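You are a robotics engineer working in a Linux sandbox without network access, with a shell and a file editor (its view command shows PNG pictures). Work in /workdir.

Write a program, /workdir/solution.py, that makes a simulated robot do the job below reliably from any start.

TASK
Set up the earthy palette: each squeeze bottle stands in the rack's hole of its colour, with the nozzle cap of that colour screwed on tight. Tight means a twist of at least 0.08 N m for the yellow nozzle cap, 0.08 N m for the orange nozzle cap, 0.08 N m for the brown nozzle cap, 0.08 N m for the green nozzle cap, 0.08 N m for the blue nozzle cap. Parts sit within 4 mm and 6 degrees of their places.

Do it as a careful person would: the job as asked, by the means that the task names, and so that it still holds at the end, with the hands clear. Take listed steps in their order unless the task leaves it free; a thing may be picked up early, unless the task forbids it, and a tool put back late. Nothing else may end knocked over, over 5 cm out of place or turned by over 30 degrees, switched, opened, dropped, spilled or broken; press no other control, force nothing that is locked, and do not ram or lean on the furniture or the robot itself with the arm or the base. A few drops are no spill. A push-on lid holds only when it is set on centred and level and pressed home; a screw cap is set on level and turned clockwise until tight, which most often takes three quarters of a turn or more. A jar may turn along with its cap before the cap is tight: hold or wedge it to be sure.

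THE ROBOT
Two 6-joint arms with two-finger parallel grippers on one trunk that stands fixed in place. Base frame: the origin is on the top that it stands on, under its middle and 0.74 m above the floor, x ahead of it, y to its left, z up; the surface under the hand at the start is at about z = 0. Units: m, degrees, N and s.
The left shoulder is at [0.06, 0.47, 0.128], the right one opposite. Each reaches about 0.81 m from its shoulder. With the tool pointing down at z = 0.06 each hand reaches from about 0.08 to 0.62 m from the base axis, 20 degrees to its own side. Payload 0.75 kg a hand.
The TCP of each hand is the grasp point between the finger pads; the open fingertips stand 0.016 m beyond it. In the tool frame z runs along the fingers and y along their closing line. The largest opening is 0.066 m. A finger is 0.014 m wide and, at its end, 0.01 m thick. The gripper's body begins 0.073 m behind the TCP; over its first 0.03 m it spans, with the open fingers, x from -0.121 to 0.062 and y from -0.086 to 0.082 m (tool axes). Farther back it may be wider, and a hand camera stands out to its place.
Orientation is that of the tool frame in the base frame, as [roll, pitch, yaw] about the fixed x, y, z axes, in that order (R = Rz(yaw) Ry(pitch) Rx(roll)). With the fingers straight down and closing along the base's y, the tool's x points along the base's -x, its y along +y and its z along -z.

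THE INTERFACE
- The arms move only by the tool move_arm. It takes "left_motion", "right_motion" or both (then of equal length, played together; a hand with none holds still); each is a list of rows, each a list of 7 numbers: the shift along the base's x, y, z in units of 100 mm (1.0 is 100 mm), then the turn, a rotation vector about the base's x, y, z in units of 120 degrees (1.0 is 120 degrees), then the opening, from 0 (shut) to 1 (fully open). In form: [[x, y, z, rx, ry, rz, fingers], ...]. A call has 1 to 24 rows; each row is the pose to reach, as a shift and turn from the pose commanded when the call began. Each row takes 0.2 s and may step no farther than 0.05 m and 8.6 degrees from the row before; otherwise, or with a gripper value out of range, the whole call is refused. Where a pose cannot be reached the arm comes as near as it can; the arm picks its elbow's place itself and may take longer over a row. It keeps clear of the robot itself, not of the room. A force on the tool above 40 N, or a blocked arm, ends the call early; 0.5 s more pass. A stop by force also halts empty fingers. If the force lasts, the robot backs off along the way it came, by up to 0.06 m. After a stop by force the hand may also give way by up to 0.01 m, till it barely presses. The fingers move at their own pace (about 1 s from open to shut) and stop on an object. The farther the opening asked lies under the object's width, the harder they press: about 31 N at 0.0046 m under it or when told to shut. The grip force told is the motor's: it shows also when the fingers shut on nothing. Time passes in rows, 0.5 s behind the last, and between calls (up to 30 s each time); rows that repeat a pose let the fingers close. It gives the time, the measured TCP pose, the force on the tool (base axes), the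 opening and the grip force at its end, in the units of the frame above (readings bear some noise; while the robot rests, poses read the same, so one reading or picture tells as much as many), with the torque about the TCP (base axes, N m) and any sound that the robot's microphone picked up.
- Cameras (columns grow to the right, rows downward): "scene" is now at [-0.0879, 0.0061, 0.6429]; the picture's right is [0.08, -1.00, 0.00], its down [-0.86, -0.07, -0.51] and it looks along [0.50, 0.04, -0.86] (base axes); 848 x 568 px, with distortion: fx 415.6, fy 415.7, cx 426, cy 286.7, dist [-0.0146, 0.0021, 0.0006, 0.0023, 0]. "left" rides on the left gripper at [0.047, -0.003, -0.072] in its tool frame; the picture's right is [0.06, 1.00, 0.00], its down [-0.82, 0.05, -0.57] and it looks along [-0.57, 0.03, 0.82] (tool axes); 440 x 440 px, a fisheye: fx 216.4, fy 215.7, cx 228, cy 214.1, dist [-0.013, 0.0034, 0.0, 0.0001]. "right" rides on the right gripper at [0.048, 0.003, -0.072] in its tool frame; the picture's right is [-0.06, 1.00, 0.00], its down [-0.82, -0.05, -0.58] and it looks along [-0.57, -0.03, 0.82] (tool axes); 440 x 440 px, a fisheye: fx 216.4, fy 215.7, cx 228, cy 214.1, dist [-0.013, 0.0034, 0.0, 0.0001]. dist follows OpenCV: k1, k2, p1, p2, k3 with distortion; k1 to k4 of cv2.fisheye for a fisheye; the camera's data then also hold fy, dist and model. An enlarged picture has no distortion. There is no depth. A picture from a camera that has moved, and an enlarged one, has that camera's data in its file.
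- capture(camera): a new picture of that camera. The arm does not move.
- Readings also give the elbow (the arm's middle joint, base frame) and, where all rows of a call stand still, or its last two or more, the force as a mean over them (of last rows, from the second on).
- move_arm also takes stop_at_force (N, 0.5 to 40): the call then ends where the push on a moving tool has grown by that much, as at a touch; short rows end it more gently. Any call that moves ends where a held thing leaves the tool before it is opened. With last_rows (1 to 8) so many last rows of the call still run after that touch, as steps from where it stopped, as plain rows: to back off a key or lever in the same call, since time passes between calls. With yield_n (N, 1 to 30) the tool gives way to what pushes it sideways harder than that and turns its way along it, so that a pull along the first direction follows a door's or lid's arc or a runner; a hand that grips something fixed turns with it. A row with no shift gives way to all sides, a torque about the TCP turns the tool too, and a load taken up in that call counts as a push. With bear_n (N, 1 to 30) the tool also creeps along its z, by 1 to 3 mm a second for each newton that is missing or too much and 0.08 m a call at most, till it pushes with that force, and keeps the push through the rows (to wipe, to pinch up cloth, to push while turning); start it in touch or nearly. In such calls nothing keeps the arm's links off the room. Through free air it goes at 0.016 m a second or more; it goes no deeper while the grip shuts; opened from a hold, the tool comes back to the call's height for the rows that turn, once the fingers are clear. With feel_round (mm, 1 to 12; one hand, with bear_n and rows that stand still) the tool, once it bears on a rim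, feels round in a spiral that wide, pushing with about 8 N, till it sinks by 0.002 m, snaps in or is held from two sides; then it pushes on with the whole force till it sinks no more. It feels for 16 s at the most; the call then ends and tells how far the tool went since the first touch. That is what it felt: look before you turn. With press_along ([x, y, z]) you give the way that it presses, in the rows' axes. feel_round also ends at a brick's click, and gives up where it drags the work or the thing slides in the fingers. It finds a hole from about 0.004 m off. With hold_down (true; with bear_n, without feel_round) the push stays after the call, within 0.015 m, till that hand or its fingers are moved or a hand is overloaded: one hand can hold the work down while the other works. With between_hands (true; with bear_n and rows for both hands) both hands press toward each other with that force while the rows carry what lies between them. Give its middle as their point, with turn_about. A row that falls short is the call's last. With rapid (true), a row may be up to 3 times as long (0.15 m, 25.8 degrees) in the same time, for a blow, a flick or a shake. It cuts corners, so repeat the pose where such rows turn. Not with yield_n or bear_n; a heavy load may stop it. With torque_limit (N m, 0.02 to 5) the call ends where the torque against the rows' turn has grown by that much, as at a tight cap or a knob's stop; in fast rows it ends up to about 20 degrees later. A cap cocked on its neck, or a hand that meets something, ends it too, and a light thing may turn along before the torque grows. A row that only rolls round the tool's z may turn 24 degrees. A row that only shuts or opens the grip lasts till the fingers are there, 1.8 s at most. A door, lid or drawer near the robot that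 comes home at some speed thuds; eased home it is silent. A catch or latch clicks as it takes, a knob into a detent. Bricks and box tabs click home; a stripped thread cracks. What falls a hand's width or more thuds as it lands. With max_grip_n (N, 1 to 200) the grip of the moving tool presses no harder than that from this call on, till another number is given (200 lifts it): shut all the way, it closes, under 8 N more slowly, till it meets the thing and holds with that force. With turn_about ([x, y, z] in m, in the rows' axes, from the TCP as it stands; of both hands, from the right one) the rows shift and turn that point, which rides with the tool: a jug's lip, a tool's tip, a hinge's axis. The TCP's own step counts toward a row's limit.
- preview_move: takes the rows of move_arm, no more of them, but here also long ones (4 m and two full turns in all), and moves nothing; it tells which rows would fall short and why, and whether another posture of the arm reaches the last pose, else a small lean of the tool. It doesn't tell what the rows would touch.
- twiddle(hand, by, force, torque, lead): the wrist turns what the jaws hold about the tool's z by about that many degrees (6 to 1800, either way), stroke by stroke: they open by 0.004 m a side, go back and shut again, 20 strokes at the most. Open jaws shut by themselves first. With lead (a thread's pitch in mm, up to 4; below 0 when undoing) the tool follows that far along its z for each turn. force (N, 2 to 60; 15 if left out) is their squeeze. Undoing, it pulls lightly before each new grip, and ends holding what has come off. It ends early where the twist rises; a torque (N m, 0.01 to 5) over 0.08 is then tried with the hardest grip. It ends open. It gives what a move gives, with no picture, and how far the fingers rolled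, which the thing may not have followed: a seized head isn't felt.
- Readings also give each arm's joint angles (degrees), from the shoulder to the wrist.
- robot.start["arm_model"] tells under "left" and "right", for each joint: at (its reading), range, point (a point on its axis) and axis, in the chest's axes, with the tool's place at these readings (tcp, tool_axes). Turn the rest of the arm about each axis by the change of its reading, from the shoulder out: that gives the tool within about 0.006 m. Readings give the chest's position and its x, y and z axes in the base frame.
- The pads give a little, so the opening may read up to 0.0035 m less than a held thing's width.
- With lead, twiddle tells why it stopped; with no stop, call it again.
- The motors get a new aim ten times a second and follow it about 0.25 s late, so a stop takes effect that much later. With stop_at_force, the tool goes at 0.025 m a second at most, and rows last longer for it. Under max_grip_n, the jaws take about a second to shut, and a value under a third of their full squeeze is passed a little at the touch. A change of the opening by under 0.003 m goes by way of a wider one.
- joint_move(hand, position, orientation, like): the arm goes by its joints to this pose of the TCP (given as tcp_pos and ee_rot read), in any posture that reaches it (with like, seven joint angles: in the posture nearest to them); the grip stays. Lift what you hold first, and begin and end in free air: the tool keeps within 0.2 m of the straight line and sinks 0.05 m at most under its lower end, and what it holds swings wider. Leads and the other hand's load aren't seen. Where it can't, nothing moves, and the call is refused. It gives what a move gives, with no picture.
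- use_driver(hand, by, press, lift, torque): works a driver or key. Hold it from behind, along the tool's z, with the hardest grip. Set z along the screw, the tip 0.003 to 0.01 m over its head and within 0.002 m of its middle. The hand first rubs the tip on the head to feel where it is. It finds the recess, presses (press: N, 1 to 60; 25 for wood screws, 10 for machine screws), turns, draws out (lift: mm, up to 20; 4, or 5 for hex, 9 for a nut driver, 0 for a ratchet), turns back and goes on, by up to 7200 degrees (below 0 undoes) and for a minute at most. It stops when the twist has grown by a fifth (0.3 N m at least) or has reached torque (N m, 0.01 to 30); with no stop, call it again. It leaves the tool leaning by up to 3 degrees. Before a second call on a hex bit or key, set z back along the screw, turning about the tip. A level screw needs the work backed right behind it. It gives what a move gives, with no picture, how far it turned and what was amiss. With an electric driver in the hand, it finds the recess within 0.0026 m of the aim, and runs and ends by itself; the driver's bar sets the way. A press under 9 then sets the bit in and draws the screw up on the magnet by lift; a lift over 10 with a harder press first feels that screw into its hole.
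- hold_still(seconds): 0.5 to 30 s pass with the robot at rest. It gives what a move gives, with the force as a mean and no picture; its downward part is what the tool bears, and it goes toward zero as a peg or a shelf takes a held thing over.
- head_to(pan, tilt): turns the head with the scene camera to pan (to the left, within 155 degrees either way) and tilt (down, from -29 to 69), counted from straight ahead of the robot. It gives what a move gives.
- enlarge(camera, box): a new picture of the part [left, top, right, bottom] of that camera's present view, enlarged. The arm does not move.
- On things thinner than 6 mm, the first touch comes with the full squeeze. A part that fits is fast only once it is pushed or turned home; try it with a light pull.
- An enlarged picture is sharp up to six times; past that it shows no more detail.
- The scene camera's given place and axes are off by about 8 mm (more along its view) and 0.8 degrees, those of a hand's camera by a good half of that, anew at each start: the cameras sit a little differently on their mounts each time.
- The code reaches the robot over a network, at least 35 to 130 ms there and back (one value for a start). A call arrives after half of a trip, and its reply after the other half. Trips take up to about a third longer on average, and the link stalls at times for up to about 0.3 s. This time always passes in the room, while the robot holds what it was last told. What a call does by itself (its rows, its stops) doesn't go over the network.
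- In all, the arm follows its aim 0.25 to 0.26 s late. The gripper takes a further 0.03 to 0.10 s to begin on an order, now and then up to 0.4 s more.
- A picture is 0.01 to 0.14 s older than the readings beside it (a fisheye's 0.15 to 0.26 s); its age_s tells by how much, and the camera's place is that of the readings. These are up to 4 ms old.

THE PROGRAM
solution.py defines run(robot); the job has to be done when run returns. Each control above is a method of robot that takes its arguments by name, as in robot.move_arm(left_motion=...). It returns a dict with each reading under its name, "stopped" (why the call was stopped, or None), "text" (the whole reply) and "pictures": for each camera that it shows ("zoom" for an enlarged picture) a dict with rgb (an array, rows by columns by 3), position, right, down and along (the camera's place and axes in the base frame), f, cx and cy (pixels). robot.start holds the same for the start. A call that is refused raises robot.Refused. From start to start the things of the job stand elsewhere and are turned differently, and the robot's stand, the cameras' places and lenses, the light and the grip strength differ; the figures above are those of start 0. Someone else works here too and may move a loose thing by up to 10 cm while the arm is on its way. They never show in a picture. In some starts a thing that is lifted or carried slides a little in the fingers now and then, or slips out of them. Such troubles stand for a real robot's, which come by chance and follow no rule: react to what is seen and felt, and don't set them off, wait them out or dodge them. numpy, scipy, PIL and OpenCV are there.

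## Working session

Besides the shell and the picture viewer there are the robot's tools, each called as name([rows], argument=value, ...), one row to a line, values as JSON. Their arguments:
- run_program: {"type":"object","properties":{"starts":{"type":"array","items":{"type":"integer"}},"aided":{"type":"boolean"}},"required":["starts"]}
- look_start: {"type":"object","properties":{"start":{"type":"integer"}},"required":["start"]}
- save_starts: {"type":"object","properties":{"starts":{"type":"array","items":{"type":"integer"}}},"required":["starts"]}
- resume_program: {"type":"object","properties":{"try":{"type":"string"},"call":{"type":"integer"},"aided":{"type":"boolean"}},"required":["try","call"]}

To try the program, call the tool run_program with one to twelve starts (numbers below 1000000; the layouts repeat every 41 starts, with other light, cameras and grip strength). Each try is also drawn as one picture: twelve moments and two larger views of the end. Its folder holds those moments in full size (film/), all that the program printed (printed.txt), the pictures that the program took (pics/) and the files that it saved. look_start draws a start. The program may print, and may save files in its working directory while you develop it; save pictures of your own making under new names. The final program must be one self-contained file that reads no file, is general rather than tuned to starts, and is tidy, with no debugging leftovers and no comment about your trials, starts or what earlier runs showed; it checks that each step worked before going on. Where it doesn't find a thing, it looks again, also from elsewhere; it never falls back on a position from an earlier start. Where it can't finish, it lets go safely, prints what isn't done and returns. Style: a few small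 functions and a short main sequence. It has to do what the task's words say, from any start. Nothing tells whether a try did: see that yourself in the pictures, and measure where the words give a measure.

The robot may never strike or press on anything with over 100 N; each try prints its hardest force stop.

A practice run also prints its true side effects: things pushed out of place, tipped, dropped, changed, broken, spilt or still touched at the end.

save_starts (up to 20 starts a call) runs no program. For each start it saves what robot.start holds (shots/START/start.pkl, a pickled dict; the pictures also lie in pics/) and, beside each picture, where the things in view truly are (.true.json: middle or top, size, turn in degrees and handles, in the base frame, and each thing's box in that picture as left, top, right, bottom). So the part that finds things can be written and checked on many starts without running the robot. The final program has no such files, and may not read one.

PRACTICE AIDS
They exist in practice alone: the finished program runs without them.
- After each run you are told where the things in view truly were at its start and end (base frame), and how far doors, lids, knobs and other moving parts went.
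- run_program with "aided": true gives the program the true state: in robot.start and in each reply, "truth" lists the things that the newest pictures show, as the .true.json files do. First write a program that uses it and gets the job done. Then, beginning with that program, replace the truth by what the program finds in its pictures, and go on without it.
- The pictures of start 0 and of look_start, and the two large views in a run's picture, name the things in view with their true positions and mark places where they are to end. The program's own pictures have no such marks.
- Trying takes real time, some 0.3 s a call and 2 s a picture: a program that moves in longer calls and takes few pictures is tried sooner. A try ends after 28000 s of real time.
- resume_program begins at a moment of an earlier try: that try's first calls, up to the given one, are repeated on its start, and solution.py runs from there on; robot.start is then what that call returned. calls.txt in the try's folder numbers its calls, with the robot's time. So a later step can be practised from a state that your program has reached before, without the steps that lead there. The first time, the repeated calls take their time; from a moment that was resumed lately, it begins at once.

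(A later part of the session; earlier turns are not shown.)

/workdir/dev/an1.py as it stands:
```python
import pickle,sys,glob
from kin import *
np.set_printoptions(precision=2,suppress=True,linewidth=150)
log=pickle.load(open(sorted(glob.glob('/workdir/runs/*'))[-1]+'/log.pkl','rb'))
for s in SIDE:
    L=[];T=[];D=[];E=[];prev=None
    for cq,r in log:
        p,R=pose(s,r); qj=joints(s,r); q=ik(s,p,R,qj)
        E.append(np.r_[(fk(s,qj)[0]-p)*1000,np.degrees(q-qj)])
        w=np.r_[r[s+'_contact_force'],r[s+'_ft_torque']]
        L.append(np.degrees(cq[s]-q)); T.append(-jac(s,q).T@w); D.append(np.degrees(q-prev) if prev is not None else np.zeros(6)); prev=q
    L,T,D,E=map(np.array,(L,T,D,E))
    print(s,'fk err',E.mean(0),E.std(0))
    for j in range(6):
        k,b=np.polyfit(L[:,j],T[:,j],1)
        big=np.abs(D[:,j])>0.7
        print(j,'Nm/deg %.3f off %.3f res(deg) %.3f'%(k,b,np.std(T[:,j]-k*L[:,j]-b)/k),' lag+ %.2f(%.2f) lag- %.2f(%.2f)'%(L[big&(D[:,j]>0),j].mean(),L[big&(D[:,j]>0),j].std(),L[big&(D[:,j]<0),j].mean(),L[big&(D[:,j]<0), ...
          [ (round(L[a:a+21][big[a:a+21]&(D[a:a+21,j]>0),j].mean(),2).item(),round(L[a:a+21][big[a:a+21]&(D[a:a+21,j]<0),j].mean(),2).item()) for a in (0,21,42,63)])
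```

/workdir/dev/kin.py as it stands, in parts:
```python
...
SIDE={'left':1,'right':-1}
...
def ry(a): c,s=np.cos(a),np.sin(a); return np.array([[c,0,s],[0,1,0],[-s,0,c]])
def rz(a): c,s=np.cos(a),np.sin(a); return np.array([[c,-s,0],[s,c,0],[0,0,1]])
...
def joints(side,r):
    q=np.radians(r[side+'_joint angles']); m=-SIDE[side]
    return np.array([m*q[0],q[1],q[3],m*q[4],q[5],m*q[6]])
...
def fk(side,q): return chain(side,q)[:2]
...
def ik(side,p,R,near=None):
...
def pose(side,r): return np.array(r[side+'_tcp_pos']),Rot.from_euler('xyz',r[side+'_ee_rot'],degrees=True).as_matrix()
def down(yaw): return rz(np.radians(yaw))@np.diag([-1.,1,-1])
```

View /workdir/pics/a.png

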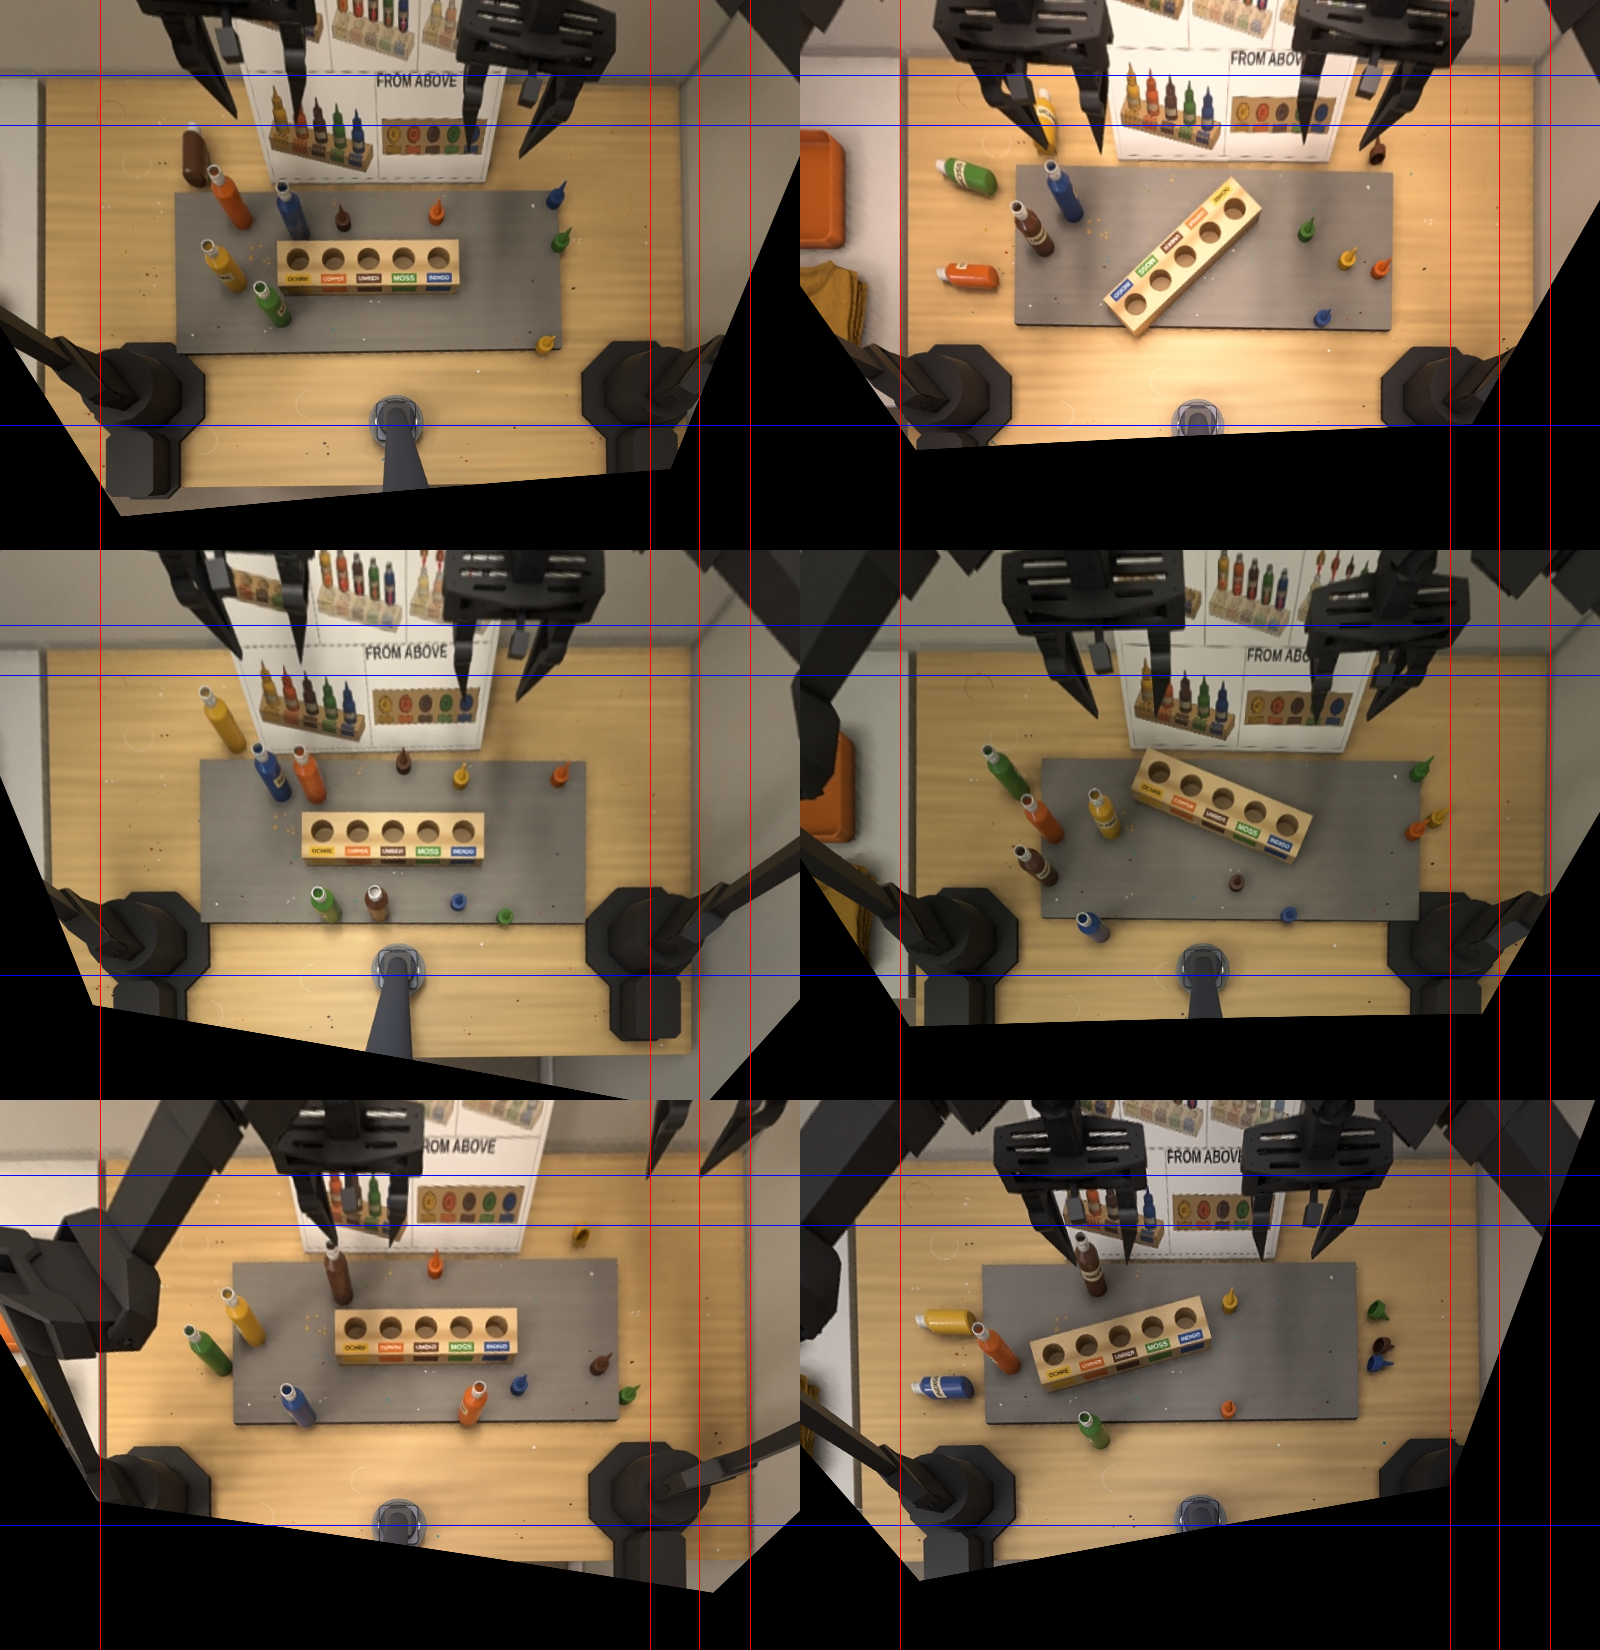

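```bash
cd /workdir/dev
python3 - <<'EOF'
import re
s=open('an1.py').read()
s=s.replace("for cq,r in log:\n","for i,(cq,r) in enumerate(log):\n        cq=dict(cq)\n        if i>=21:\n            p0,R0=fk(s,log[21][0][s]); pm,Rm=pose(s,log[21][1]); p1,R1=fk(s,cq[s]); cq[s]=ik(s,pm+p1-p0,R1@R0.T@Rm,cq[s])\n")
s=s.replace("    for j in range(6):","    if s=='right': L[21:42]=0;T[21:42]=0;D[21:42]=0\n    for j in range(6):")
open('an1.py','w').write(s)
EOF
python3 an1.py 2>/dev/null
```

```text
left fk err [ 0.14 -0.31 -0.02  0.   -0.11  0.14  0.02 -0.07 -0.05] [0.18 0.22 0.31 0.04 0.06 0.1  0.04 0.08 0.05]
0 Nm/deg 0.443 off 0.051 res(deg) 0.958  lag+ -0.15(0.13) lag- -0.47(0.19) [(-0.25, -0.58), (-0.21, -0.25), (-0.01, -0.15), (-0.13, -0.51)]
1 Nm/deg 0.125 off -0.218 res(deg) 15.518  lag+ -1.54(1.74) lag- -1.92(1.19) [(1.02, -0.62), (-0.31, -1.12), (-3.19, -4.19), (-0.37, -2.4)]
2 Nm/deg 0.225 off -0.420 res(deg) 17.325  lag+ 1.92(1.49) lag- 1.73(2.09) [(0.49, -0.41), (0.78, 0.17), (3.81, 4.08), (1.15, 0.37)]
3 Nm/deg 0.067 off -0.024 res(deg) 3.151  lag+ 0.55(0.22) lag- 0.16(0.26) [(0.84, 0.36), (0.34, -0.18), (0.44, 0.24), (0.65, 0.32)]
4 Nm/deg 0.466 off 0.587 res(deg) 6.038  lag+ -0.89(1.12) lag- -0.93(0.65) [(-0.14, -0.62), (-0.1, -0.44), (-2.32, -2.02), (-0.25, -0.75)]
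5 Nm/deg 0.020 off 0.012 res(deg) 1.734  lag+ -0.32(0.31) lag- -0.56(0.39) [(-0.34, -0.42), (-0.23, -0.46), (-0.01, -0.15), (-0.62, -1.08)]
right fk err [ 0.23  0.27 -0.03  0.01 -0.13  0.17 -0.02 -0.09  0.05] [0.21 0.2  0.36 0.04 0.09 0.15 0.05 0.09 0.06]
0 Nm/deg 0.667 off -0.127 res(deg) 0.458  lag+ 0.43(0.12) lag- 0.20(0.08) [(0.55, 0.2), (nan, nan), (0.34, 0.07), (0.36, 0.24)]
1 Nm/deg 0.057 off 0.068 res(deg) 23.924  lag+ -0.55(1.30) lag- -1.49(0.69) [(0.94, -0.77), (nan, nan), (-1.33, -1.52), (0.27, -1.65)]
2 Nm/deg 2.236 off 0.053 res(deg) 1.003  lag+ 0.35(0.36) lag- 0.41(0.98) [(0.63, 0.02), (nan, nan), (0.38, 1.13), (0.1, -0.56)]
3 Nm/deg 0.050 off 0.024 res(deg) 2.308  lag+ -0.44(0.16) lag- -0.73(0.16) [(-0.36, -0.81), (nan, nan), (-0.33, -0.69), (-0.58, -0.7)]
4 Nm/deg -0.837 off 0.395 res(deg) -2.198  lag+ 0.02(0.53) lag- -0.35(0.36) [(-0.19, -0.67), (nan, nan), (-0.26, -0.33), (0.36, -0.08)]
5 Nm/deg 0.023 off -0.000 res(deg) 1.470  lag+ 0.54(0.27) lag- 0.35(0.33) [(0.49, 0.24), (nan, nan), (0.18, -0.11), (0.76, 0.67)]
```

```bash
cd /workdir/dev; cat >> an1.py <<'EOF'
    if s=='left':
        for i in list(range(0,12))+list(range(42,52)): print(i,D[i],L[i],T[i])
    dL=np.diff(L,axis=0); dT=np.diff(T,axis=0)
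    for seg in (0,42,63):
        print([np.round([ (k:=np.polyfit(dT[seg:seg+20,j],dL[seg:seg+20,j],1))[0],np.std(dL[seg:seg+20,j]-np.polyval(k,dT[seg:seg+20,j]))],2).tolist() for j in range(6)])
EOF
python3 an1.py 2>/dev/null | grep -v -E 'Nm|fk'
```

```text
0 [0. 0. 0. 0. 0. 0.] [-0.03 -1.02  0.57  0.43 -0.57  0.29] [0.36 0.62 5.38 0.35 2.96 0.06]
1 [ 0.45 -0.05  0.68  0.06 -1.25  1.76] [-0.39 -1.17  0.85  0.68 -0.93 -0.39] [0.21 0.25 5.29 0.23 3.09 0.02]
2 [ 0.14 -0.17  0.33 -0.51 -0.78  0.12] [-0.33 -0.71  0.32  0.43 -0.52 -0.48] [ 0.15 -0.34  2.34  0.05  1.77  0.03]
3 [-1.97 -0.22 -1.83 -1.55  0.05 -2.14] [-0.39 -0.91 -0.48  0.23 -0.22 -0.4 ] [-0.39 -2.74 -2.27 -0.38  0.38 -0.01]
4 [ 0.24 -0.04 -0.13  0.24 -0.15  0.26] [-0.57 -0.56 -0.38  0.81 -0.47 -0.46] [ 0.16 -2.54 -3.11  0.08 -0.63  0.03]
5 [ 1.94 -0.05 -0.03 -0.97  0.29  0.98] [-0.16 -0.35  0.44  0.4  -0.1  -0.04] [-0.11  0.8   4.5   0.01  2.94  0.06]
6 [ 0.08  0.01 -0.03  0.19  0.33  0.27] [-0.38 -0.43  0.42  0.53 -0.3  -0.09] [-0.52  0.01  2.3  -0.13  1.85  0.06]
7 [-0.8  -0.1   2.26  6.57 -2.25  4.14] [-0.6  -0.6   0.5   0.88 -0.58 -0.56] [0.18 0.61 4.64 0.04 2.52 0.02]
8 [ 0.01  0.03  0.14 -0.02  0.39  1.03] [-0.41 -0.4   0.44  0.71 -0.1  -0.41] [ 0.14  0.67  4.21 -0.1   2.78  0.05]
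9 [ 1.33  0.5   0.03 -7.41  3.04 -3.82] [-0.1   1.04 -0.31  0.2  -0.25 -0.33] [ 0.38 -1.31 -5.19 -0.1  -2.36  0.  ]
10 [ 0.13  0.27 -0.08  0.17 -0.15 -0.45] [-0.42  0.88 -0.1   0.45 -0.8  -0.28] [ 0.32 -0.75 -4.36  0.07 -2.78 -0.06]
11 [-1.26 -2.35  1.38  1.37  1.   -2.2 ] [-0.64 -0.62  0.47  0.8  -0.09 -0.43] [-0.44  0.17  5.36 -0.07  3.77 -0.05]
42 [  4.9   60.17 -80.79   4.66  20.73  40.4 ] [-0.06 -2.57  4.17  0.33 -2.3  -0.23] [ 0.7  -4.03 -6.7   0.31 -5.91 -0.02]
43 [ 0.81  0.53  1.76 -1.21  4.42  0.12] [ 0.06 -3.97  4.41  0.05 -1.78  0.04] [0.22 2.97 5.62 0.09 5.2  0.04]
44 [ 0.09  0.04  0.54 -1.05  0.12 -0.01] [-0.09 -3.24  3.7   0.34 -1.72 -0.08] [-0.16  2.62  4.75 -0.07  4.03 -0.  ]
45 [ 0.04 -0.08 -0.11  4.83 -6.61  0.6 ] [-0.23 -4.75  3.89  0.38 -2.65 -0.14] [-0.04 -4.08 -2.85  0.13 -0.9  -0.  ]
46 [-0.1   0.   -0.43 -0.32 -1.18 -0.06] [-0.25 -4.01  3.97  0.42 -2.02 -0.32] [-0.08  3.36  6.25 -0.07  5.65 -0.04]
47 [-0.76  0.64 -2.43 -2.61 -0.85 -3.26] [-0.15 -2.25  3.28  0.08 -2.1  -0.2 ] [-0.03 -3.55 -6.44 -0.12 -6.25 -0.02]
48 [ 0.22  0.64 -1.16 -0.93 -0.13 -0.19] [ 0.02 -2.48  4.    0.17 -2.44 -0.16] [ 0.46 -0.7  -1.88  0.05 -2.22 -0.01]
49 [ 0.03 -0.32 -1.04  5.46  5.16  2.15] [-0.36 -4.4   3.76  0.63 -1.34 -0.05] [-0.24  2.79  6.36 -0.16  6.99 -0.02]
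50 [-0.05 -0.49 -2.48  0.36  0.97  0.07] [-0.33 -3.68  4.61  0.32 -2.6  -0.68] [-0.75 -3.44 -4.42 -0.1  -3.76 -0.  ]
51 [-0.67  1.78  0.03 -8.95  1.87  1.54] [-0.14 -3.61  6.48  0.23 -3.51  0.42] [ 0.47 -2.6  -4.27  0.   -4.16  0.08]
[[0.13, 0.22], [0.12, 0.76], [0.08, 0.25], [0.37, 0.32], [0.07, 0.29], [4.59, 0.23]]
[[0.05, 0.15], [-0.08, 0.88], [0.01, 1.14], [0.3, 0.27], [0.05, 0.7], [3.6, 0.34]]
[[0.1, 0.19], [0.22, 0.76], [0.12, 0.27], [0.04, 0.36], [0.03, 0.38], [-0.2, 0.29]]
[[0.4, 0.16], [0.26, 0.71], [0.09, 0.2], [0.06, 0.34], [0.05, 0.36], [0.88, 0.3]]
[[0.1, 0.13], [-0.05, 1.21], [0.02, 0.89], [0.42, 0.29], [0.01, 0.59], [1.02, 0.24]]
[[0.17, 0.13], [0.22, 0.75], [0.08, 0.24], [0.82, 0.28], [0.0, 0.34], [-0.62, 0.24]]
```

```bash
cd /workdir; cat > dev/mo.py <<'EOF'
import numpy as np, pickle
from kin import *
LOG=open('log.txt','w')
np.set_printoptions(precision=2,suppress=True,linewidth=170)
def log(*a): print(*a,file=LOG,flush=True)
BAND=np.radians([0.17,0.8,0.5,0.22,0.25,0.1])
class Bot:
    def __init__(s,robot):
        s.robot=robot; s.r=robot.start; s.hist=[]
        s.open={h:min(1,s.r[h+'_grip_width']/0.066) if s.r[h+'_gripper_force']<3 else 0 for h in SIDE}; s.sync()
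    def sync(s): s.cmd={h:pose(h,s.r) for h in SIDE}; s.goal=dict(s.cmd)
    def q(s,h): return ik(h,*pose(h,s.r),joints(h,s.r))
    def pose(s,h): return pose(h,s.r)
    def play(s,h,poses,opening=None,**kw):
        if opening is not None: s.open[h]=opening
        for k in range(0,len(poses),24):
            p0,R0=s.cmd[h]
            rows=[[float(x) for x in (*((p-p0)*10),*(Rot.from_matrix(R@R0.T).as_rotvec(degrees=True)/120),s.open[h])] for p,R in poses[k:k+24]]
            s.r=s.robot.move_arm(**{h+'_motion':rows},**kw); s.cmd[h]=poses[k:k+24][-1]
            if s.r['stopped']: log('STOP',s.r['stopped']); s.sync(); return False
        return True
    def line(s,h,p,R,step=0.03,turn=7):
        p0,R0=s.cmd[h]; w=Rot.from_matrix(R@R0.T).as_rotvec()
        n=int(max(np.linalg.norm(p-p0)/step,np.degrees(np.linalg.norm(w))/turn))+1
        return [(p0+(p-p0)*i/n,Rot.from_rotvec(w*i/n).as_matrix()@R0) for i in range(1,n+1)]
    def go(s,h,p,R,opening=None,step=0.03,**kw):
        return s.play(h,s.line(h,np.array(p,float),R,step),opening,**kw)
    def dither(s,h,amps=(1.6,1.45,1.3,1.15,1.0,.85,.7),rep=1):
        p,R=s.cmd[h]; q=ik(h,p,R,s.q(h))
        return [fk(h,q+BAND*a*(-1)**i*[1,1,-1,1,1,1]) for i,a in enumerate(amps) for _ in range(rep)]+[(p,R)]
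    def err(s,h,p,R):
        pm,Rm=s.pose(h); return np.r_[(p-pm)*1000,Rot.from_matrix(R@Rm.T).as_rotvec(degrees=True)]
    def grip(s,h,o,**kw): return s.play(h,[s.cmd[h]]*2,o,**kw)
    def truth(s,name):
        return [t for t in s.r['truth'] if t['name']==name][0]
def tool(yaw,tilt=0,az=0):
    """down, yawed, then fingers leaned by tilt towards azimuth az"""
    return rz(np.radians(az))@ry(-np.radians(tilt))@rz(-np.radians(az))@down(yaw)
EOF
cat > solution.py <<'EOF'
import sys; sys.path.insert(0,'/workdir/dev')
from mo import *
def run(robot):
    b=Bot(robot); data=[]
    rk=b.truth('paint bottle rack'); c=np.array(rk['centre'])
    for h in SIDE:
        m=SIDE[h]
        b.go(h,[0.36,0.36*m,0.3],down(0))
    for h in SIDE:
        m=SIDE[h]
        for (x,y,z,yaw,t,az) in ((0.33,0.1,0.2,0,0,0),(0.33,0.04,0.17,-50,0,0),(0.33,0.04,0.17,-100,0,0),(0.3,0.12,0.17,30,0,0),(0.3,0.2,0.2,-70,0,0),(0.3,0.25,0.22,-90,0,0),(0.3,0.12,0.2,-60,30,-60),(0.25,0.1,0.2,-60,50,-60),(0.3,0.1,0.2,-60,-20,-60),(0.28,0.08,0.2,0,25,0),(0.3,0.1,0.2,0,30,-90),(0.33,0.1,0.2,0,0,0)):
            p=np.array([x,y*m,z]); R=tool(yaw*m,t,az*m)
            b.go(h,p,R); e1=b.err(h,p,R)
            b.play(h,b.dither(h)); e2=b.err(h,p,R)
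            b.play(h,b.dither(h,rep=2)); e3=b.err(h,p,R)
            log(h,e1,e2,e3,b.r[h+'_contact_force'])
            data.append((h,{k:v for k,v in b.r.items() if k!='text'},robot.capture(camera=h)['pictures'][h]))
        b.go(h,[0.36,0.36*m,0.3],down(0))
    pickle.dump((rk,data),open('data.pkl','wb'))
EOF
```

```text
(no output)
```

run_program(starts=[13,15], aided=true)

```text
start 13: the program ran to its end; ended at 212 s after 100 calls; force stops 0; side effects: none; picture: runs/008_start13/film.png
truly, at the start (base frame, m): paint bottle rack middle [0.302, -0.002, 0.031], turned -90.0 degrees; yellow squeeze bottle middle [0.364, 0.298, 0.065], turned 46.0 degrees; orange squeeze bottle middle [0.084, 0.275, 0.02], turned -89.0 degrees; brown squeeze bottle middle [0.072, 0.13, 0.02], turned 90.0 degrees; green squeeze bottle middle [0.248, 0.359, 0.065], turned 15.0 degrees; blue squeeze bottle middle [0.39, 0.193, 0.065], turned 136.0 degrees; yellow nozzle cap middle [0.237, -0.418, 0.014], turned -4.0 degrees; orange nozzle cap middle [0.121, -0.184, 0.023], turned 112.0 degrees; brown nozzle cap middle [0.459, -0.279, 0.037], turned 0.0 degrees; green nozzle cap middle [0.174, -0.309, 0.037], turned -133.0 degrees; blue nozzle cap middle [0.324, -0.404, 0.023], turned -145.0 degrees; bottle work board middle [0.309, -0.002, 0.007], turned -90.0 degrees; palette leaflet middle [0.577, -0.002, 0.133], turned -90.0 degrees
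truly, at the end (base frame, m): paint bottle rack middle [0.302, -0.002, 0.031], turned -90.0 degrees; yellow squeeze bottle middle [0.364, 0.298, 0.065], turned 46.0 degrees; orange squeeze bottle middle [0.084, 0.275, 0.02], turned -89.0 degrees; brown squeeze bottle middle [0.072, 0.13, 0.02], turned 90.0 degrees; green squeeze bottle middle [0.248, 0.359, 0.065], turned 15.0 degrees; blue squeeze bottle middle [0.39, 0.193, 0.065], turned 136.0 degrees; yellow nozzle cap middle [0.237, -0.418, 0.014], turned -4.0 degrees; orange nozzle cap middle [0.121, -0.184, 0.023], turned 112.0 degrees; brown nozzle cap middle [0.459, -0.279, 0.037], turned 0.0 degrees; green nozzle cap middle [0.174, -0.309, 0.037], turned -133.0 degrees; blue nozzle cap middle [0.324, -0.404, 0.023], turned -145.0 degrees

start 15: the program ran to its end; ended at 206 s after 100 calls; force stops 0; side effects: none; picture: runs/008_start15/film.png
truly, at the start (base frame, m): paint bottle rack middle [0.294, -0.021, 0.031], turned -91.0 degrees; yellow squeeze bottle middle [0.344, 0.29, 0.065], turned -134.0 degrees; orange squeeze bottle middle [0.153, 0.223, 0.065], turned -176.0 degrees; brown squeeze bottle middle [0.406, 0.087, 0.065], turned -61.0 degrees; green squeeze bottle middle [0.197, 0.4, 0.051], turned 36.0 degrees; blue squeeze bottle middle [0.161, 0.131, 0.065], turned -8.0 degrees; yellow nozzle cap middle [0.439, -0.037, 0.037], turned 60.0 degrees; orange nozzle cap middle [0.316, -0.312, 0.037], turned -153.0 degrees; brown nozzle cap middle [0.428, -0.215, 0.037], turned 148.0 degrees; green nozzle cap middle [0.162, -0.204, 0.037], turned 66.0 degrees; blue nozzle cap middle [0.212, -0.359, 0.037], turned 37.0 degrees; bottle work board middle [0.301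, -0.021, 0.007], turned -91.0 degrees; palette leaflet middle [0.577, -0.002, 0.133], turned -90.0 degrees
truly, at the end (base frame, m): paint bottle rack middle [0.294, -0.021, 0.031], turned -91.0 degrees; yellow squeeze bottle middle [0.344, 0.29, 0.065], turned -134.0 degrees; orange squeeze bottle middle [0.153, 0.223, 0.065], turned -176.0 degrees; brown squeeze bottle middle [0.406, 0.087, 0.065], turned -61.0 degrees; green squeeze bottle middle [0.197, 0.4, 0.051], turned 36.0 degrees; blue squeeze bottle middle [0.161, 0.131, 0.065], turned -8.0 degrees; yellow nozzle cap middle [0.439, -0.037, 0.037], turned 60.0 degrees; orange nozzle cap middle [0.316, -0.312, 0.037], turned -153.0 degrees; brown nozzle cap middle [0.428, -0.215, 0.037], turned 148.0 degrees; green nozzle cap middle [0.162, -0.204, 0.037], turned 66.0 degrees; blue nozzle cap middle [0.212, -0.359, 0.037], turned 37.0 degrees; bottle work board middle [0.301, -0.021, 0.007], turned -91.0 degrees
```

```bash
cd /workdir; ls runs; cat runs/*_start13/log.txt; python3 -c "
import pickle,cv2,numpy as np,glob
rk,d=pickle.load(open(glob.glob('runs/*_start13/data.pkl')[0],'rb'))
ims=[x[2]['rgb'][...,::-1] for x in d[:12]]
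cv2.imwrite('pics/a.png',np.vstack([np.hstack(ims[j:j+4]) for j in (0,4,8)]))"
```

```text
003_start14
004_start0
005_start0
006_start0
007_start0
008_start13
008_start15
left [ 2.5 -4.5 -4.5  0.2  0.2  0. ] [ 1.1 -1.7 -2.5  0.2  0.1  0.1] [ 0.  -1.  -0.7 -0.1  0.   0.1] [-4.5, 6.9, -4.6]
left [-0.7  -3.7  -4.1   0.59 -0.55 -0.3 ] [ 0.8  -0.7  -2.1   0.12 -1.07 -0.2 ] [ 0.7  -1.5   6.5  -0.48 -1.45 -0.11] [9.1, -14.8, 5.0]
left [ 1.3  -1.6  -3.8  -0.19 -1.69 -0.2 ] [ 1.2  -1.    1.7  -0.67 -2.12 -0.21] [ 0.1  -1.2   3.4  -0.99 -2.16 -0.11] [8.1, -12.1, 5.2]
left [ 0.8   0.6   4.9  -1.17  0.02  0.29] [ 0.1  -0.8   3.6  -0.99  0.12  0.1 ] [ 0.5  -2.2  -0.5  -0.78  0.36 -0.  ] [3.1, -4.2, 0.5]
left [ 0.2   0.2   1.1  -0.11 -1.74 -0.31] [-0.1  -1.9   0.4  -0.2  -2.09  0.09] [ 0.5  -1.6  -2.9   0.23 -1.51 -0.  ] [1.9, -0.7, -0.5]
left [-1.1  3.3 -2.2 -0.2 -2.1 -0.1] [-1.1 -1.2 -1.7 -0.1 -2.3 -0.1] [ 0.4 -1.2 -4.6  0.1 -1.9  0. ] [3.4, -2.5, 3.1]
left [ 1.9   0.5  -6.    0.48 -1.23  0.75] [ 0.9  -1.8   0.2  -0.09 -1.45  0.79] [ 0.5  -3.3  -0.4  -0.22 -1.23  0.74] [-2.3, 5.8, -6.1]
left [ 0.4  -0.5   1.3  -0.73 -1.33  0.61] [ 1.2  -1.8   1.6  -0.47 -1.18  0.71] [ 1.2  -2.1  -2.5   0.01 -0.81  0.74] [-1.5, 4.7, -3.9]
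left [ 2.9  -0.8  -3.2   0.91 -0.78 -0.21] [ 0.1  -0.5  -1.6   0.3  -1.13 -0.51] [-1.2  -0.2  -2.6   0.3  -1.13 -0.51] [5.4, -8.2, 4.1]
left [-0.1   0.    5.4  -1.18 -0.39  0.65] [ 0.8  -0.1   3.3  -0.82  0.    0.32] [ 0.4  -0.7  -2.5  -0.18  0.1   0.52] [0.3, 1.4, -0.5]
left [ 0.5  0.6  5.5 -0.8 -0.4 -0.3] [-1.1 -1.5  2.6 -0.3 -0.3 -0.3] [ 1.2 -2.1  0.3 -0.2 -0.  -0.6] [-3.4, 4.4, -5.3]
left [ 2.1 -3.2 -5.3  1.   0.3  0.1] [ 0.4 -2.1 -3.   0.2  0.1 -0.1] [ 0.  -1.5  1.4 -0.2 -0.1  0. ] [7.6, -9.6, 5.6]
right [ 5.7  6.  -1.1  0.2 -0.1 -0. ] [ 1.8  0.8  1.2  0.1 -0.1  0.2] [-0.1  0.7  5.4  0.5 -0.2 -0. ] [-5.2, -8.1, -6.3]
right [ 1.3   3.6  -0.2  -0.02 -0.64  0.5 ] [ 1.8   1.1   3.    0.01 -0.92  0.1 ] [ 1.2   0.5  10.    0.47 -1.31  0.01] [3.4, 5.8, -0.3]
right [ 2.7   2.    5.1   0.83 -1.89  0.41] [ 0.9   2.8   3.9   0.72 -1.8   0.01] [ 1.2   2.5   3.4   0.92 -1.77 -0.09] [-11.8, -19.5, -8.7]
right [ 1.2  -0.4   9.8   1.43 -0.13 -0.39] [ 0.7   1.1   8.9   1.51 -0.18 -0.09] [ 1.5   0.8   4.2   0.87  0.31 -0.1 ] [4.8, 6.1, 2.5]
right [-0.2  -2.5   5.3   0.24 -1.37  0.31] [ 0.5   0.6   4.5   0.39 -1.85  0.21] [ 0.8   1.3   1.9   0.08 -1.52  0.01] [1.3, 2.0, 0.0]
right [-1.8  -1.9   2.5   0.29 -1.9   0.4 ] [-0.6   0.    2.2   0.4  -1.9   0.11] [-0.7  0.1 -0.2 -0.  -1.6  0.2] [5.0, 5.1, 4.2]
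right [ 2.6   1.7  -1.2  -0.17 -0.9  -0.7 ] [ 1.6   1.9   1.3  -0.09 -0.95 -0.6 ] [ 2.5   1.2   3.7   0.35 -1.2  -0.59] [-2.6, -2.0, -2.1]
right [-1.1   0.5   4.2   1.21 -1.31 -0.41] [ 2.3   0.3   3.4   0.5  -0.73 -0.96] [ 2.3   0.7   3.1   0.33 -0.64 -0.56] [-1.5, -1.4, -4.5]
right [ 1.8   1.3  -0.8  -0.78 -0.75  0.27] [ 0.1   0.4   2.3  -0.12 -1.01  0.35] [ 0.    0.7   5.4   0.23 -1.21  0.15] [0.1, -2.0, -3.3]
right [ 0.8  -1.3  10.3   1.37 -0.59 -0.57] [ 1.6   0.    8.7   1.   -0.09 -0.34] [ 2.5   1.    7.5   1.   -0.19 -0.54] [-2.3, -6.4, -7.0]
right [-0.2  -0.8  10.2   1.2  -0.6   0.19] [ 0.2  0.8  8.5  0.6 -0.7  0.3] [ 1.1  1.6  4.3  0.3 -0.2  0.4] [2.1, 1.7, 2.2]
right [ 1.6  3.  -0.7 -0.4  0.   0.2] [ 1.8  1.2  2.4  0.1 -0.   0.1] [ 2.  -0.1  5.7  0.5 -0.1 -0. ] [-4.4, -5.7, -4.1]
```

View /workdir/pics/a.png

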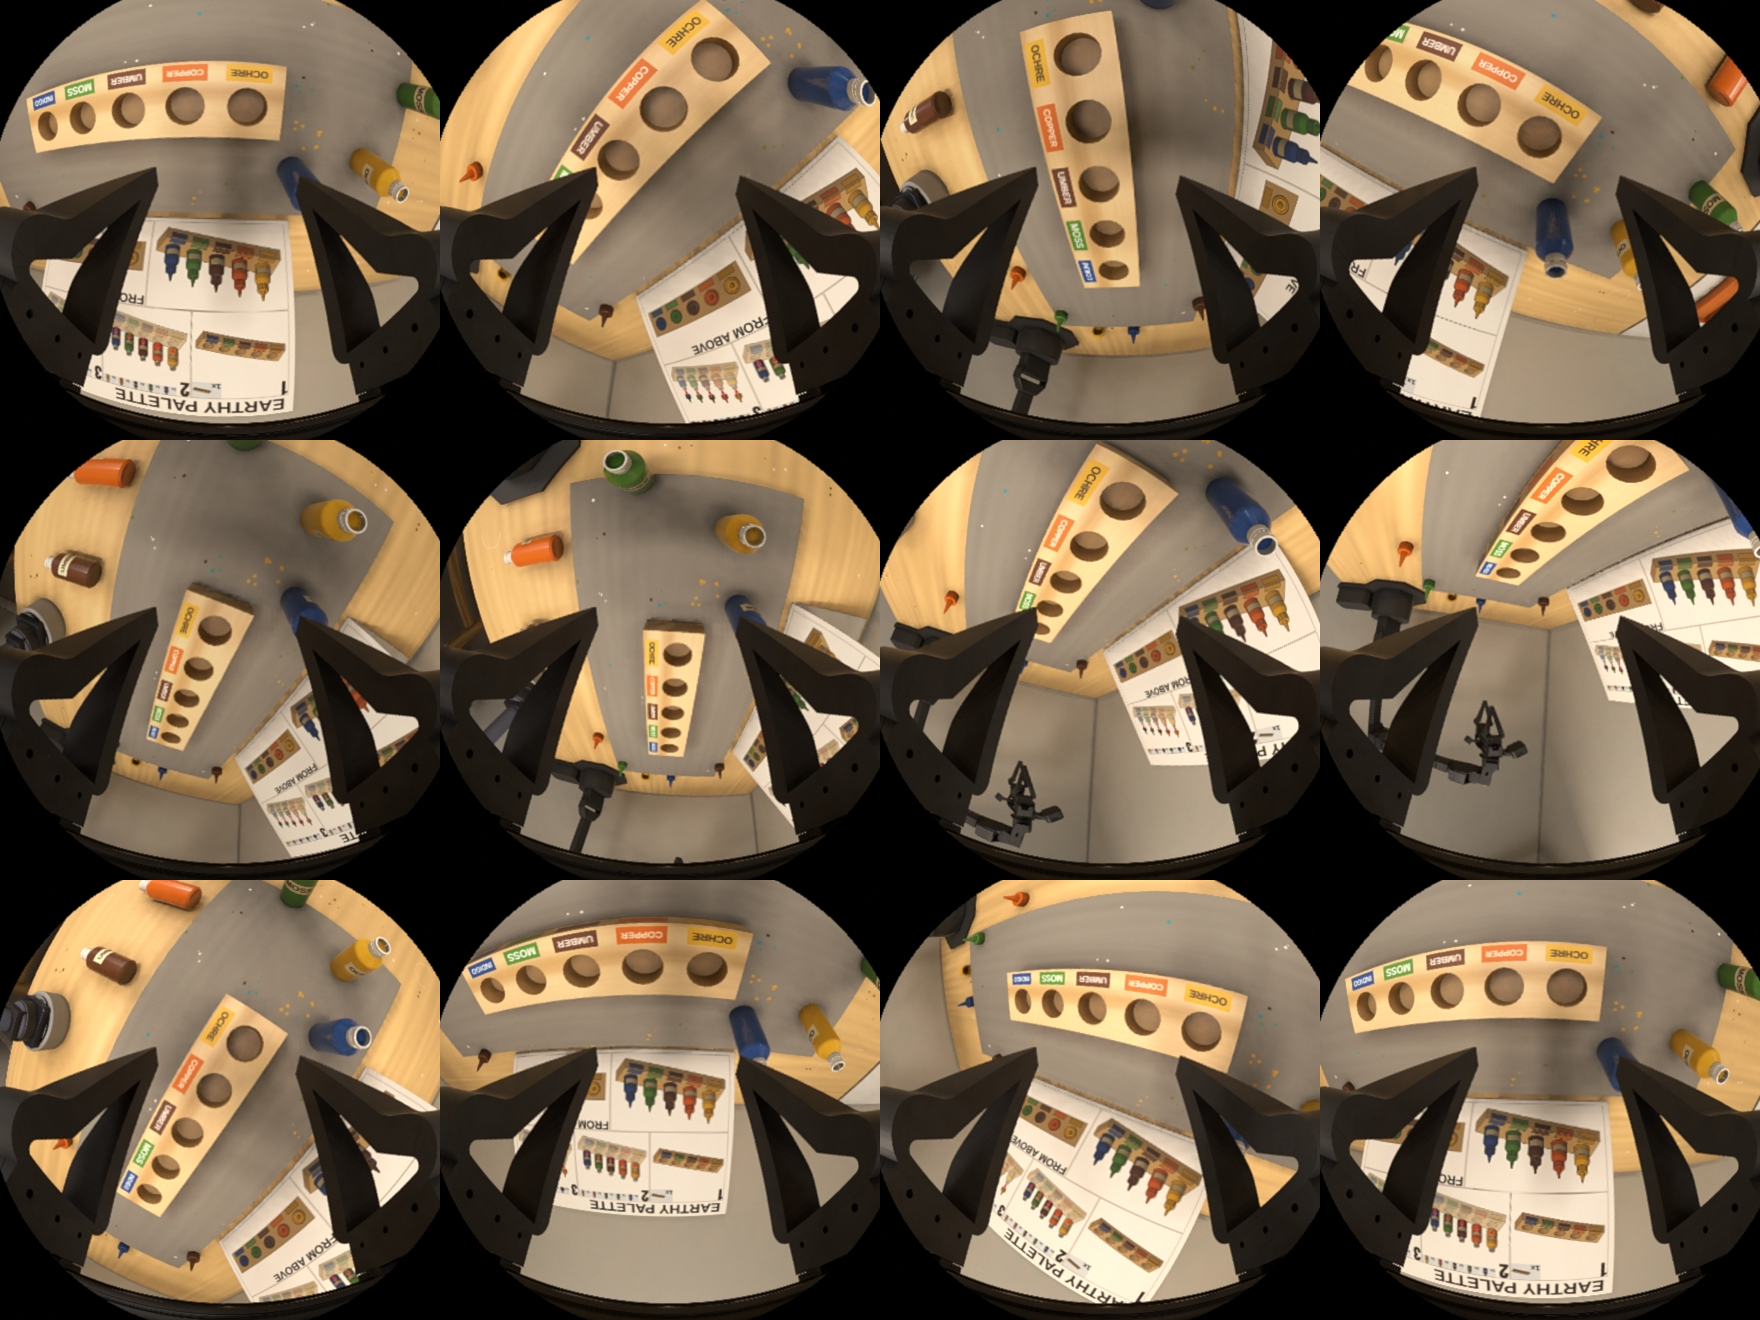

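```bash
cd /workdir; cat > solution.py <<'EOF'
import sys; sys.path.insert(0,'/workdir/dev')
from mo import *
def run(robot):
    b=Bot(robot); data=[]
    b.go('right',[0.36,-0.36,0.3],down(0))
    h='left'
    for (x,y,z,yaw) in ((0.3,0.25,0.2,0),(0.33,0.04,0.17,-50),(0.3,0.1,0.2,-50)):
        p=np.array([x,y,z]); R=tool(yaw); b.go(h,p,R); q0=ik(h,p,R,b.q(h)); seq=[]
        for a in [1,2,3]+list(np.arange(2.7,-3.01,-0.3))+list(np.arange(-2.7,3.01,0.3)):
            q=q0+np.radians(a)*np.array([.3,1,-1,.5,.7,.5])
            b.play(h,[fk(h,q)]); seq.append((q,b.q(h),b.r[h+'_contact_force']))
        data.append(seq)
    pickle.dump(data,open('data.pkl','wb'))
EOF
cat > dev/an3.py <<'EOF'
import pickle,glob,numpy as np
np.set_printoptions(precision=2,suppress=True,linewidth=200)
d=pickle.load(open(sorted(glob.glob('/workdir/runs/*'))[-1]+'/data.pkl','rb'))
for seq in d:
    c=np.degrees([s[0] for s in seq]); m=np.degrees([s[1] for s in seq]); L=c-m
    print(c[0].round(0))
    for j in range(6): print(j,L[2::2,j])
EOF
```

```text
(no output)
```

run_program(starts=[13], aided=true)

```text
start 13: the program ran to its end; ended at 114 s after 133 calls; force stops 0; side effects: none; picture: runs/009_start13/film.png
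truly, at the start (base frame, m): paint bottle rack middle [0.302, -0.002, 0.031], turned -90.0 degrees; yellow squeeze bottle middle [0.364, 0.298, 0.065], turned 46.0 degrees; orange squeeze bottle middle [0.084, 0.275, 0.02], turned -89.0 degrees; brown squeeze bottle middle [0.072, 0.13, 0.02], turned 90.0 degrees; green squeeze bottle middle [0.248, 0.359, 0.065], turned 15.0 degrees; blue squeeze bottle middle [0.39, 0.193, 0.065], turned 136.0 degrees; yellow nozzle cap middle [0.237, -0.418, 0.014], turned -4.0 degrees; orange nozzle cap middle [0.121, -0.184, 0.023], turned 112.0 degrees; brown nozzle cap middle [0.459, -0.279, 0.037], turned 0.0 degrees; green nozzle cap middle [0.174, -0.309, 0.037], turned -133.0 degrees; blue nozzle cap middle [0.324, -0.404, 0.023], turned -145.0 degrees; bottle work board middle [0.309, -0.002, 0.007], turned -90.0 degrees; palette leaflet middle [0.577, -0.002, 0.133], turned -90.0 degrees
truly, at the end (base frame, m): paint bottle rack middle [0.302, -0.002, 0.031], turned -90.0 degrees; yellow squeeze bottle middle [0.364, 0.298, 0.065], turned 46.0 degrees; orange squeeze bottle middle [0.084, 0.275, 0.02], turned -89.0 degrees; brown squeeze bottle middle [0.072, 0.13, 0.02], turned 90.0 degrees; green squeeze bottle middle [0.248, 0.359, 0.065], turned 15.0 degrees; blue squeeze bottle middle [0.39, 0.193, 0.065], turned 136.0 degrees; yellow nozzle cap middle [0.237, -0.418, 0.014], turned -4.0 degrees; orange nozzle cap middle [0.121, -0.184, 0.023], turned 112.0 degrees; brown nozzle cap middle [0.459, -0.279, 0.037], turned 0.0 degrees; green nozzle cap middle [0.174, -0.309, 0.037], turned -133.0 degrees; blue nozzle cap middle [0.324, -0.404, 0.023], turned -145.0 degrees; bottle work board middle [0.309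, -0.002, 0.007], turned -90.0 degrees; palette leaflet middle [0.577, -0.002, 0.133], turned -90.0 degrees
```

```bash
cd /workdir; python3 dev/an3.py
```

```text
[-42.  -5. 101.   0.  84. -42.]
0 [-0.03 -0.21 -0.36 -0.34 -0.38 -0.28 -0.3  -0.42 -0.24 -0.37 -0.26 -0.14 -0.23 -0.02  0.06  0.05  0.02 -0.07 -0.02  0.17  0.01]
1 [ 1.55  0.89  0.36 -0.38 -0.61 -0.64 -0.42 -0.31 -0.39 -0.17 -0.46  0.18  0.8   1.2   1.33  1.33  1.35  1.46  1.44  1.5   1.54]
2 [-0.11  0.58  0.94  0.96  1.11  1.03  0.75  0.81  0.86  0.55  0.76  0.12 -0.23  0.08 -0.1  -0.19 -0.19 -0.25 -0.27 -0.44 -0.46]
3 [ 0.42  0.12  0.05  0.17 -0.12  0.03 -0.09  0.27  0.05 -0.02 -0.11  0.19  0.28  0.3   0.38  0.53  0.39  0.47  0.31  0.37  0.36]
4 [-0.54 -0.99 -1.04 -0.92 -1.12 -1.17 -0.83 -0.95 -0.99 -0.67 -0.95 -0.52 -0.31 -0.59 -0.47 -0.24 -0.39 -0.22 -0.29 -0.11 -0.11]
5 [-0.15 -0.46 -0.34 -0.47 -0.63 -0.49 -0.15 -0.44 -0.2  -0.29 -0.42 -0.09 -0.13 -0.06  0.17  0.29  0.03  0.08 -0.11  0.22  0.2 ]
[-58.  33.  54.   0.  94.  -7.]
0 [-0.1  -0.34 -0.48 -0.49 -0.5  -0.47 -0.45 -0.47 -0.6  -0.49 -0.49 -0.28 -0.32 -0.2  -0.29 -0.46 -0.43 -0.27 -0.25 -0.37 -0.32]
1 [ 1.    0.16 -0.5  -1.07 -1.45 -1.3  -1.53 -1.75 -1.44 -1.54 -1.53 -0.62 -0.03  0.62  0.83  0.9   1.06  0.62  0.7   0.78  0.99]
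2 [-1.14  0.05  0.08  0.12  0.1  -0.04  0.49  0.67  0.    0.4   0.31 -0.76 -0.66 -0.74 -0.71 -0.73 -0.89 -0.3  -0.52 -0.43 -0.83]
3 [1.21 0.93 0.73 0.87 0.89 0.64 0.68 0.96 1.1  0.81 0.97 1.14 1.46 1.01 1.24 1.39 1.53 1.3  1.1  1.25 1.21]
4 [ 0.29 -0.57 -0.45 -0.5  -0.57 -0.39 -0.65 -0.75 -0.34 -0.45 -0.49  0.28 -0.12  0.02 -0.01  0.01  0.11 -0.2   0.2   0.03 -0.  ]
5 [-0.03 -0.29 -0.64 -0.43 -0.64 -0.23 -0.31 -0.42 -0.57 -0.59 -0.31  0.   -0.28 -0.07  0.08 -0.38 -0.23  0.02 -0.27 -0.29 -0.05]
[-57.  17.  73.   0.  91.  -7.]
0 [-0.51 -0.61 -0.67 -0.43 -0.55 -0.5  -0.53 -0.57 -0.67 -0.63 -0.69 -0.39 -0.24 -0.26 -0.32 -0.5  -0.49 -0.46 -0.29 -0.48 -0.39]
1 [ 0.67 -0.02 -0.58 -1.13 -1.27 -1.49 -1.11 -1.37 -1.61 -1.34 -1.29 -0.58  0.02  0.66  0.61  0.81  0.79  0.93  0.79  0.82  0.83]
2 [-0.2   0.51  0.65  0.71  0.65  1.02  0.51  0.62  0.74  0.59  0.61 -0.07 -0.13 -0.41  0.07 -0.13 -0.04 -0.33  0.03  0.01 -0.26]
3 [1.36 1.08 0.9  0.63 0.92 0.99 0.91 0.79 0.76 0.89 0.85 1.13 1.43 1.29 1.26 1.48 1.44 1.26 1.21 1.52 1.37]
4 [-0.19 -0.73 -0.92 -1.05 -0.9  -1.13 -0.69 -0.72 -0.78 -0.75 -0.89 -0.39 -0.51 -0.14 -0.71 -0.4  -0.6  -0.29 -0.63 -0.42 -0.39]
5 [-0.32 -0.54 -0.71 -0.6  -0.32 -0.48 -0.65 -0.51 -0.74 -0.44 -0.63 -0.21  0.08 -0.22 -0.12 -0.18 -0.25 -0.5  -0.22 -0.29 -0.5 ]
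```

```bash
cd /workdir; cat >> dev/an3.py <<'EOF'
import sys; sys.path.insert(0,'/workdir/dev')
from kin import *
for s in d[2][8:24]:
    pc,Rc=fk('left',s[0]); pm,Rm=fk('left',s[1])
    print(np.degrees(s[1]),np.degrees(s[0]-s[1]),(pc-pm)*1000,Rot.from_matrix(Rc@Rm.T).as_rotvec(degrees=True))
s=pickle.load(open('/workdir/shots/13/start.pkl','rb')); print(s['left_ee_rot'],s['right_ee_rot'])
EOF
python3 dev/an3.py | tail -17
```

```text
[-56.24  18.47  71.91  -0.03  91.93  -5.83] [-0.43 -1.13  0.71  0.63 -1.05 -0.6 ] [-1.03 -0.51  5.02] [-0.87 -1.36  0.16]
[-56.22  18.32  72.25  -0.33  91.51  -6.23] [-0.54 -1.28  0.68  0.78 -0.84 -0.35] [-1.72 -0.02  6.37] [-0.77 -1.45 -0.19]
[-56.3   18.01  72.57  -0.62  91.36  -6.41] [-0.55 -1.27  0.65  0.92 -0.9  -0.32] [-1.21 -0.02  6.42] [-0.76 -1.61 -0.23]
[-56.42  17.86  72.74  -0.71  91.23  -6.43] [-0.52 -1.42  0.78  0.86 -0.98 -0.45] [-1.41  0.29  6.86] [-0.88 -1.61 -0.07]
[-56.54  17.63  72.81  -0.99  91.17  -6.55] [-0.5  -1.49  1.02  0.99 -1.13 -0.48] [-1.1  1.   6.1] [-0.79 -1.71 -0.01]
[-56.67  17.08  73.46  -0.95  90.66  -6.68] [-0.45 -1.24  0.66  0.8  -0.83 -0.5 ] [-1.1   0.42  6.04] [-0.74 -1.44  0.05]
[-56.68  16.64  73.91  -1.21  90.31  -6.69] [-0.53 -1.11  0.51  0.91 -0.69 -0.65] [-1.19  0.15  5.77] [-0.57 -1.46  0.12]
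[-56.78  16.66  73.87  -1.21  90.33  -6.79] [-0.52 -1.42  0.86  0.76 -0.93 -0.69] [-1.99  0.58  6.4 ] [-0.83 -1.45  0.18]
[-56.82  16.31  74.41  -1.39  89.92  -7.12] [-0.57 -1.37  0.62  0.79 -0.72 -0.51] [-2.09  0.32  7.23] [-0.8  -1.46 -0.05]
[-56.81  15.98  74.86  -1.66  89.56  -7.1 ] [-0.67 -1.34  0.46  0.91 -0.57 -0.68] [-2.4   0.07  7.75] [-0.71 -1.54  0.02]
[-56.9   15.95  74.88  -1.66  89.56  -7.19] [-0.67 -1.61  0.74  0.76 -0.78 -0.74] [-3.1   0.32  8.37] [-0.97 -1.52  0.08]
[-57.09  15.63  75.08  -1.84  89.45  -7.28] [-0.57 -1.59  0.84  0.79 -0.89 -0.8 ] [-2.41  0.78  7.68] [-0.94 -1.53  0.25]
[-57.12  15.07  75.63  -2.09  89.11  -7.79] [-0.63 -1.34  0.59  0.89 -0.75 -0.44] [-2.11  0.15  7.  ] [-0.77 -1.54 -0.18]
[-57.21  14.64  76.1   -2.26  88.85  -7.87] [-0.63 -1.2   0.42  0.91 -0.7  -0.51] [-1.72 -0.27  6.81] [-0.74 -1.55 -0.1 ]
[-57.25  14.43  76.21  -2.35  88.83  -7.9 ] [-0.69 -1.29  0.61  0.85 -0.89 -0.63] [-2.33 -0.49  6.51] [-0.86 -1.54 -0.03]
[-57.35  14.33  76.3   -2.33  88.74  -8.01] [-0.49 -0.89  0.23  0.98 -0.59 -0.37] [-0.22 -0.17  5.51] [-0.53 -1.49 -0.1 ]
[179.3, -0.4, 179.8] [-179.4, -0.3, -180.0]
```

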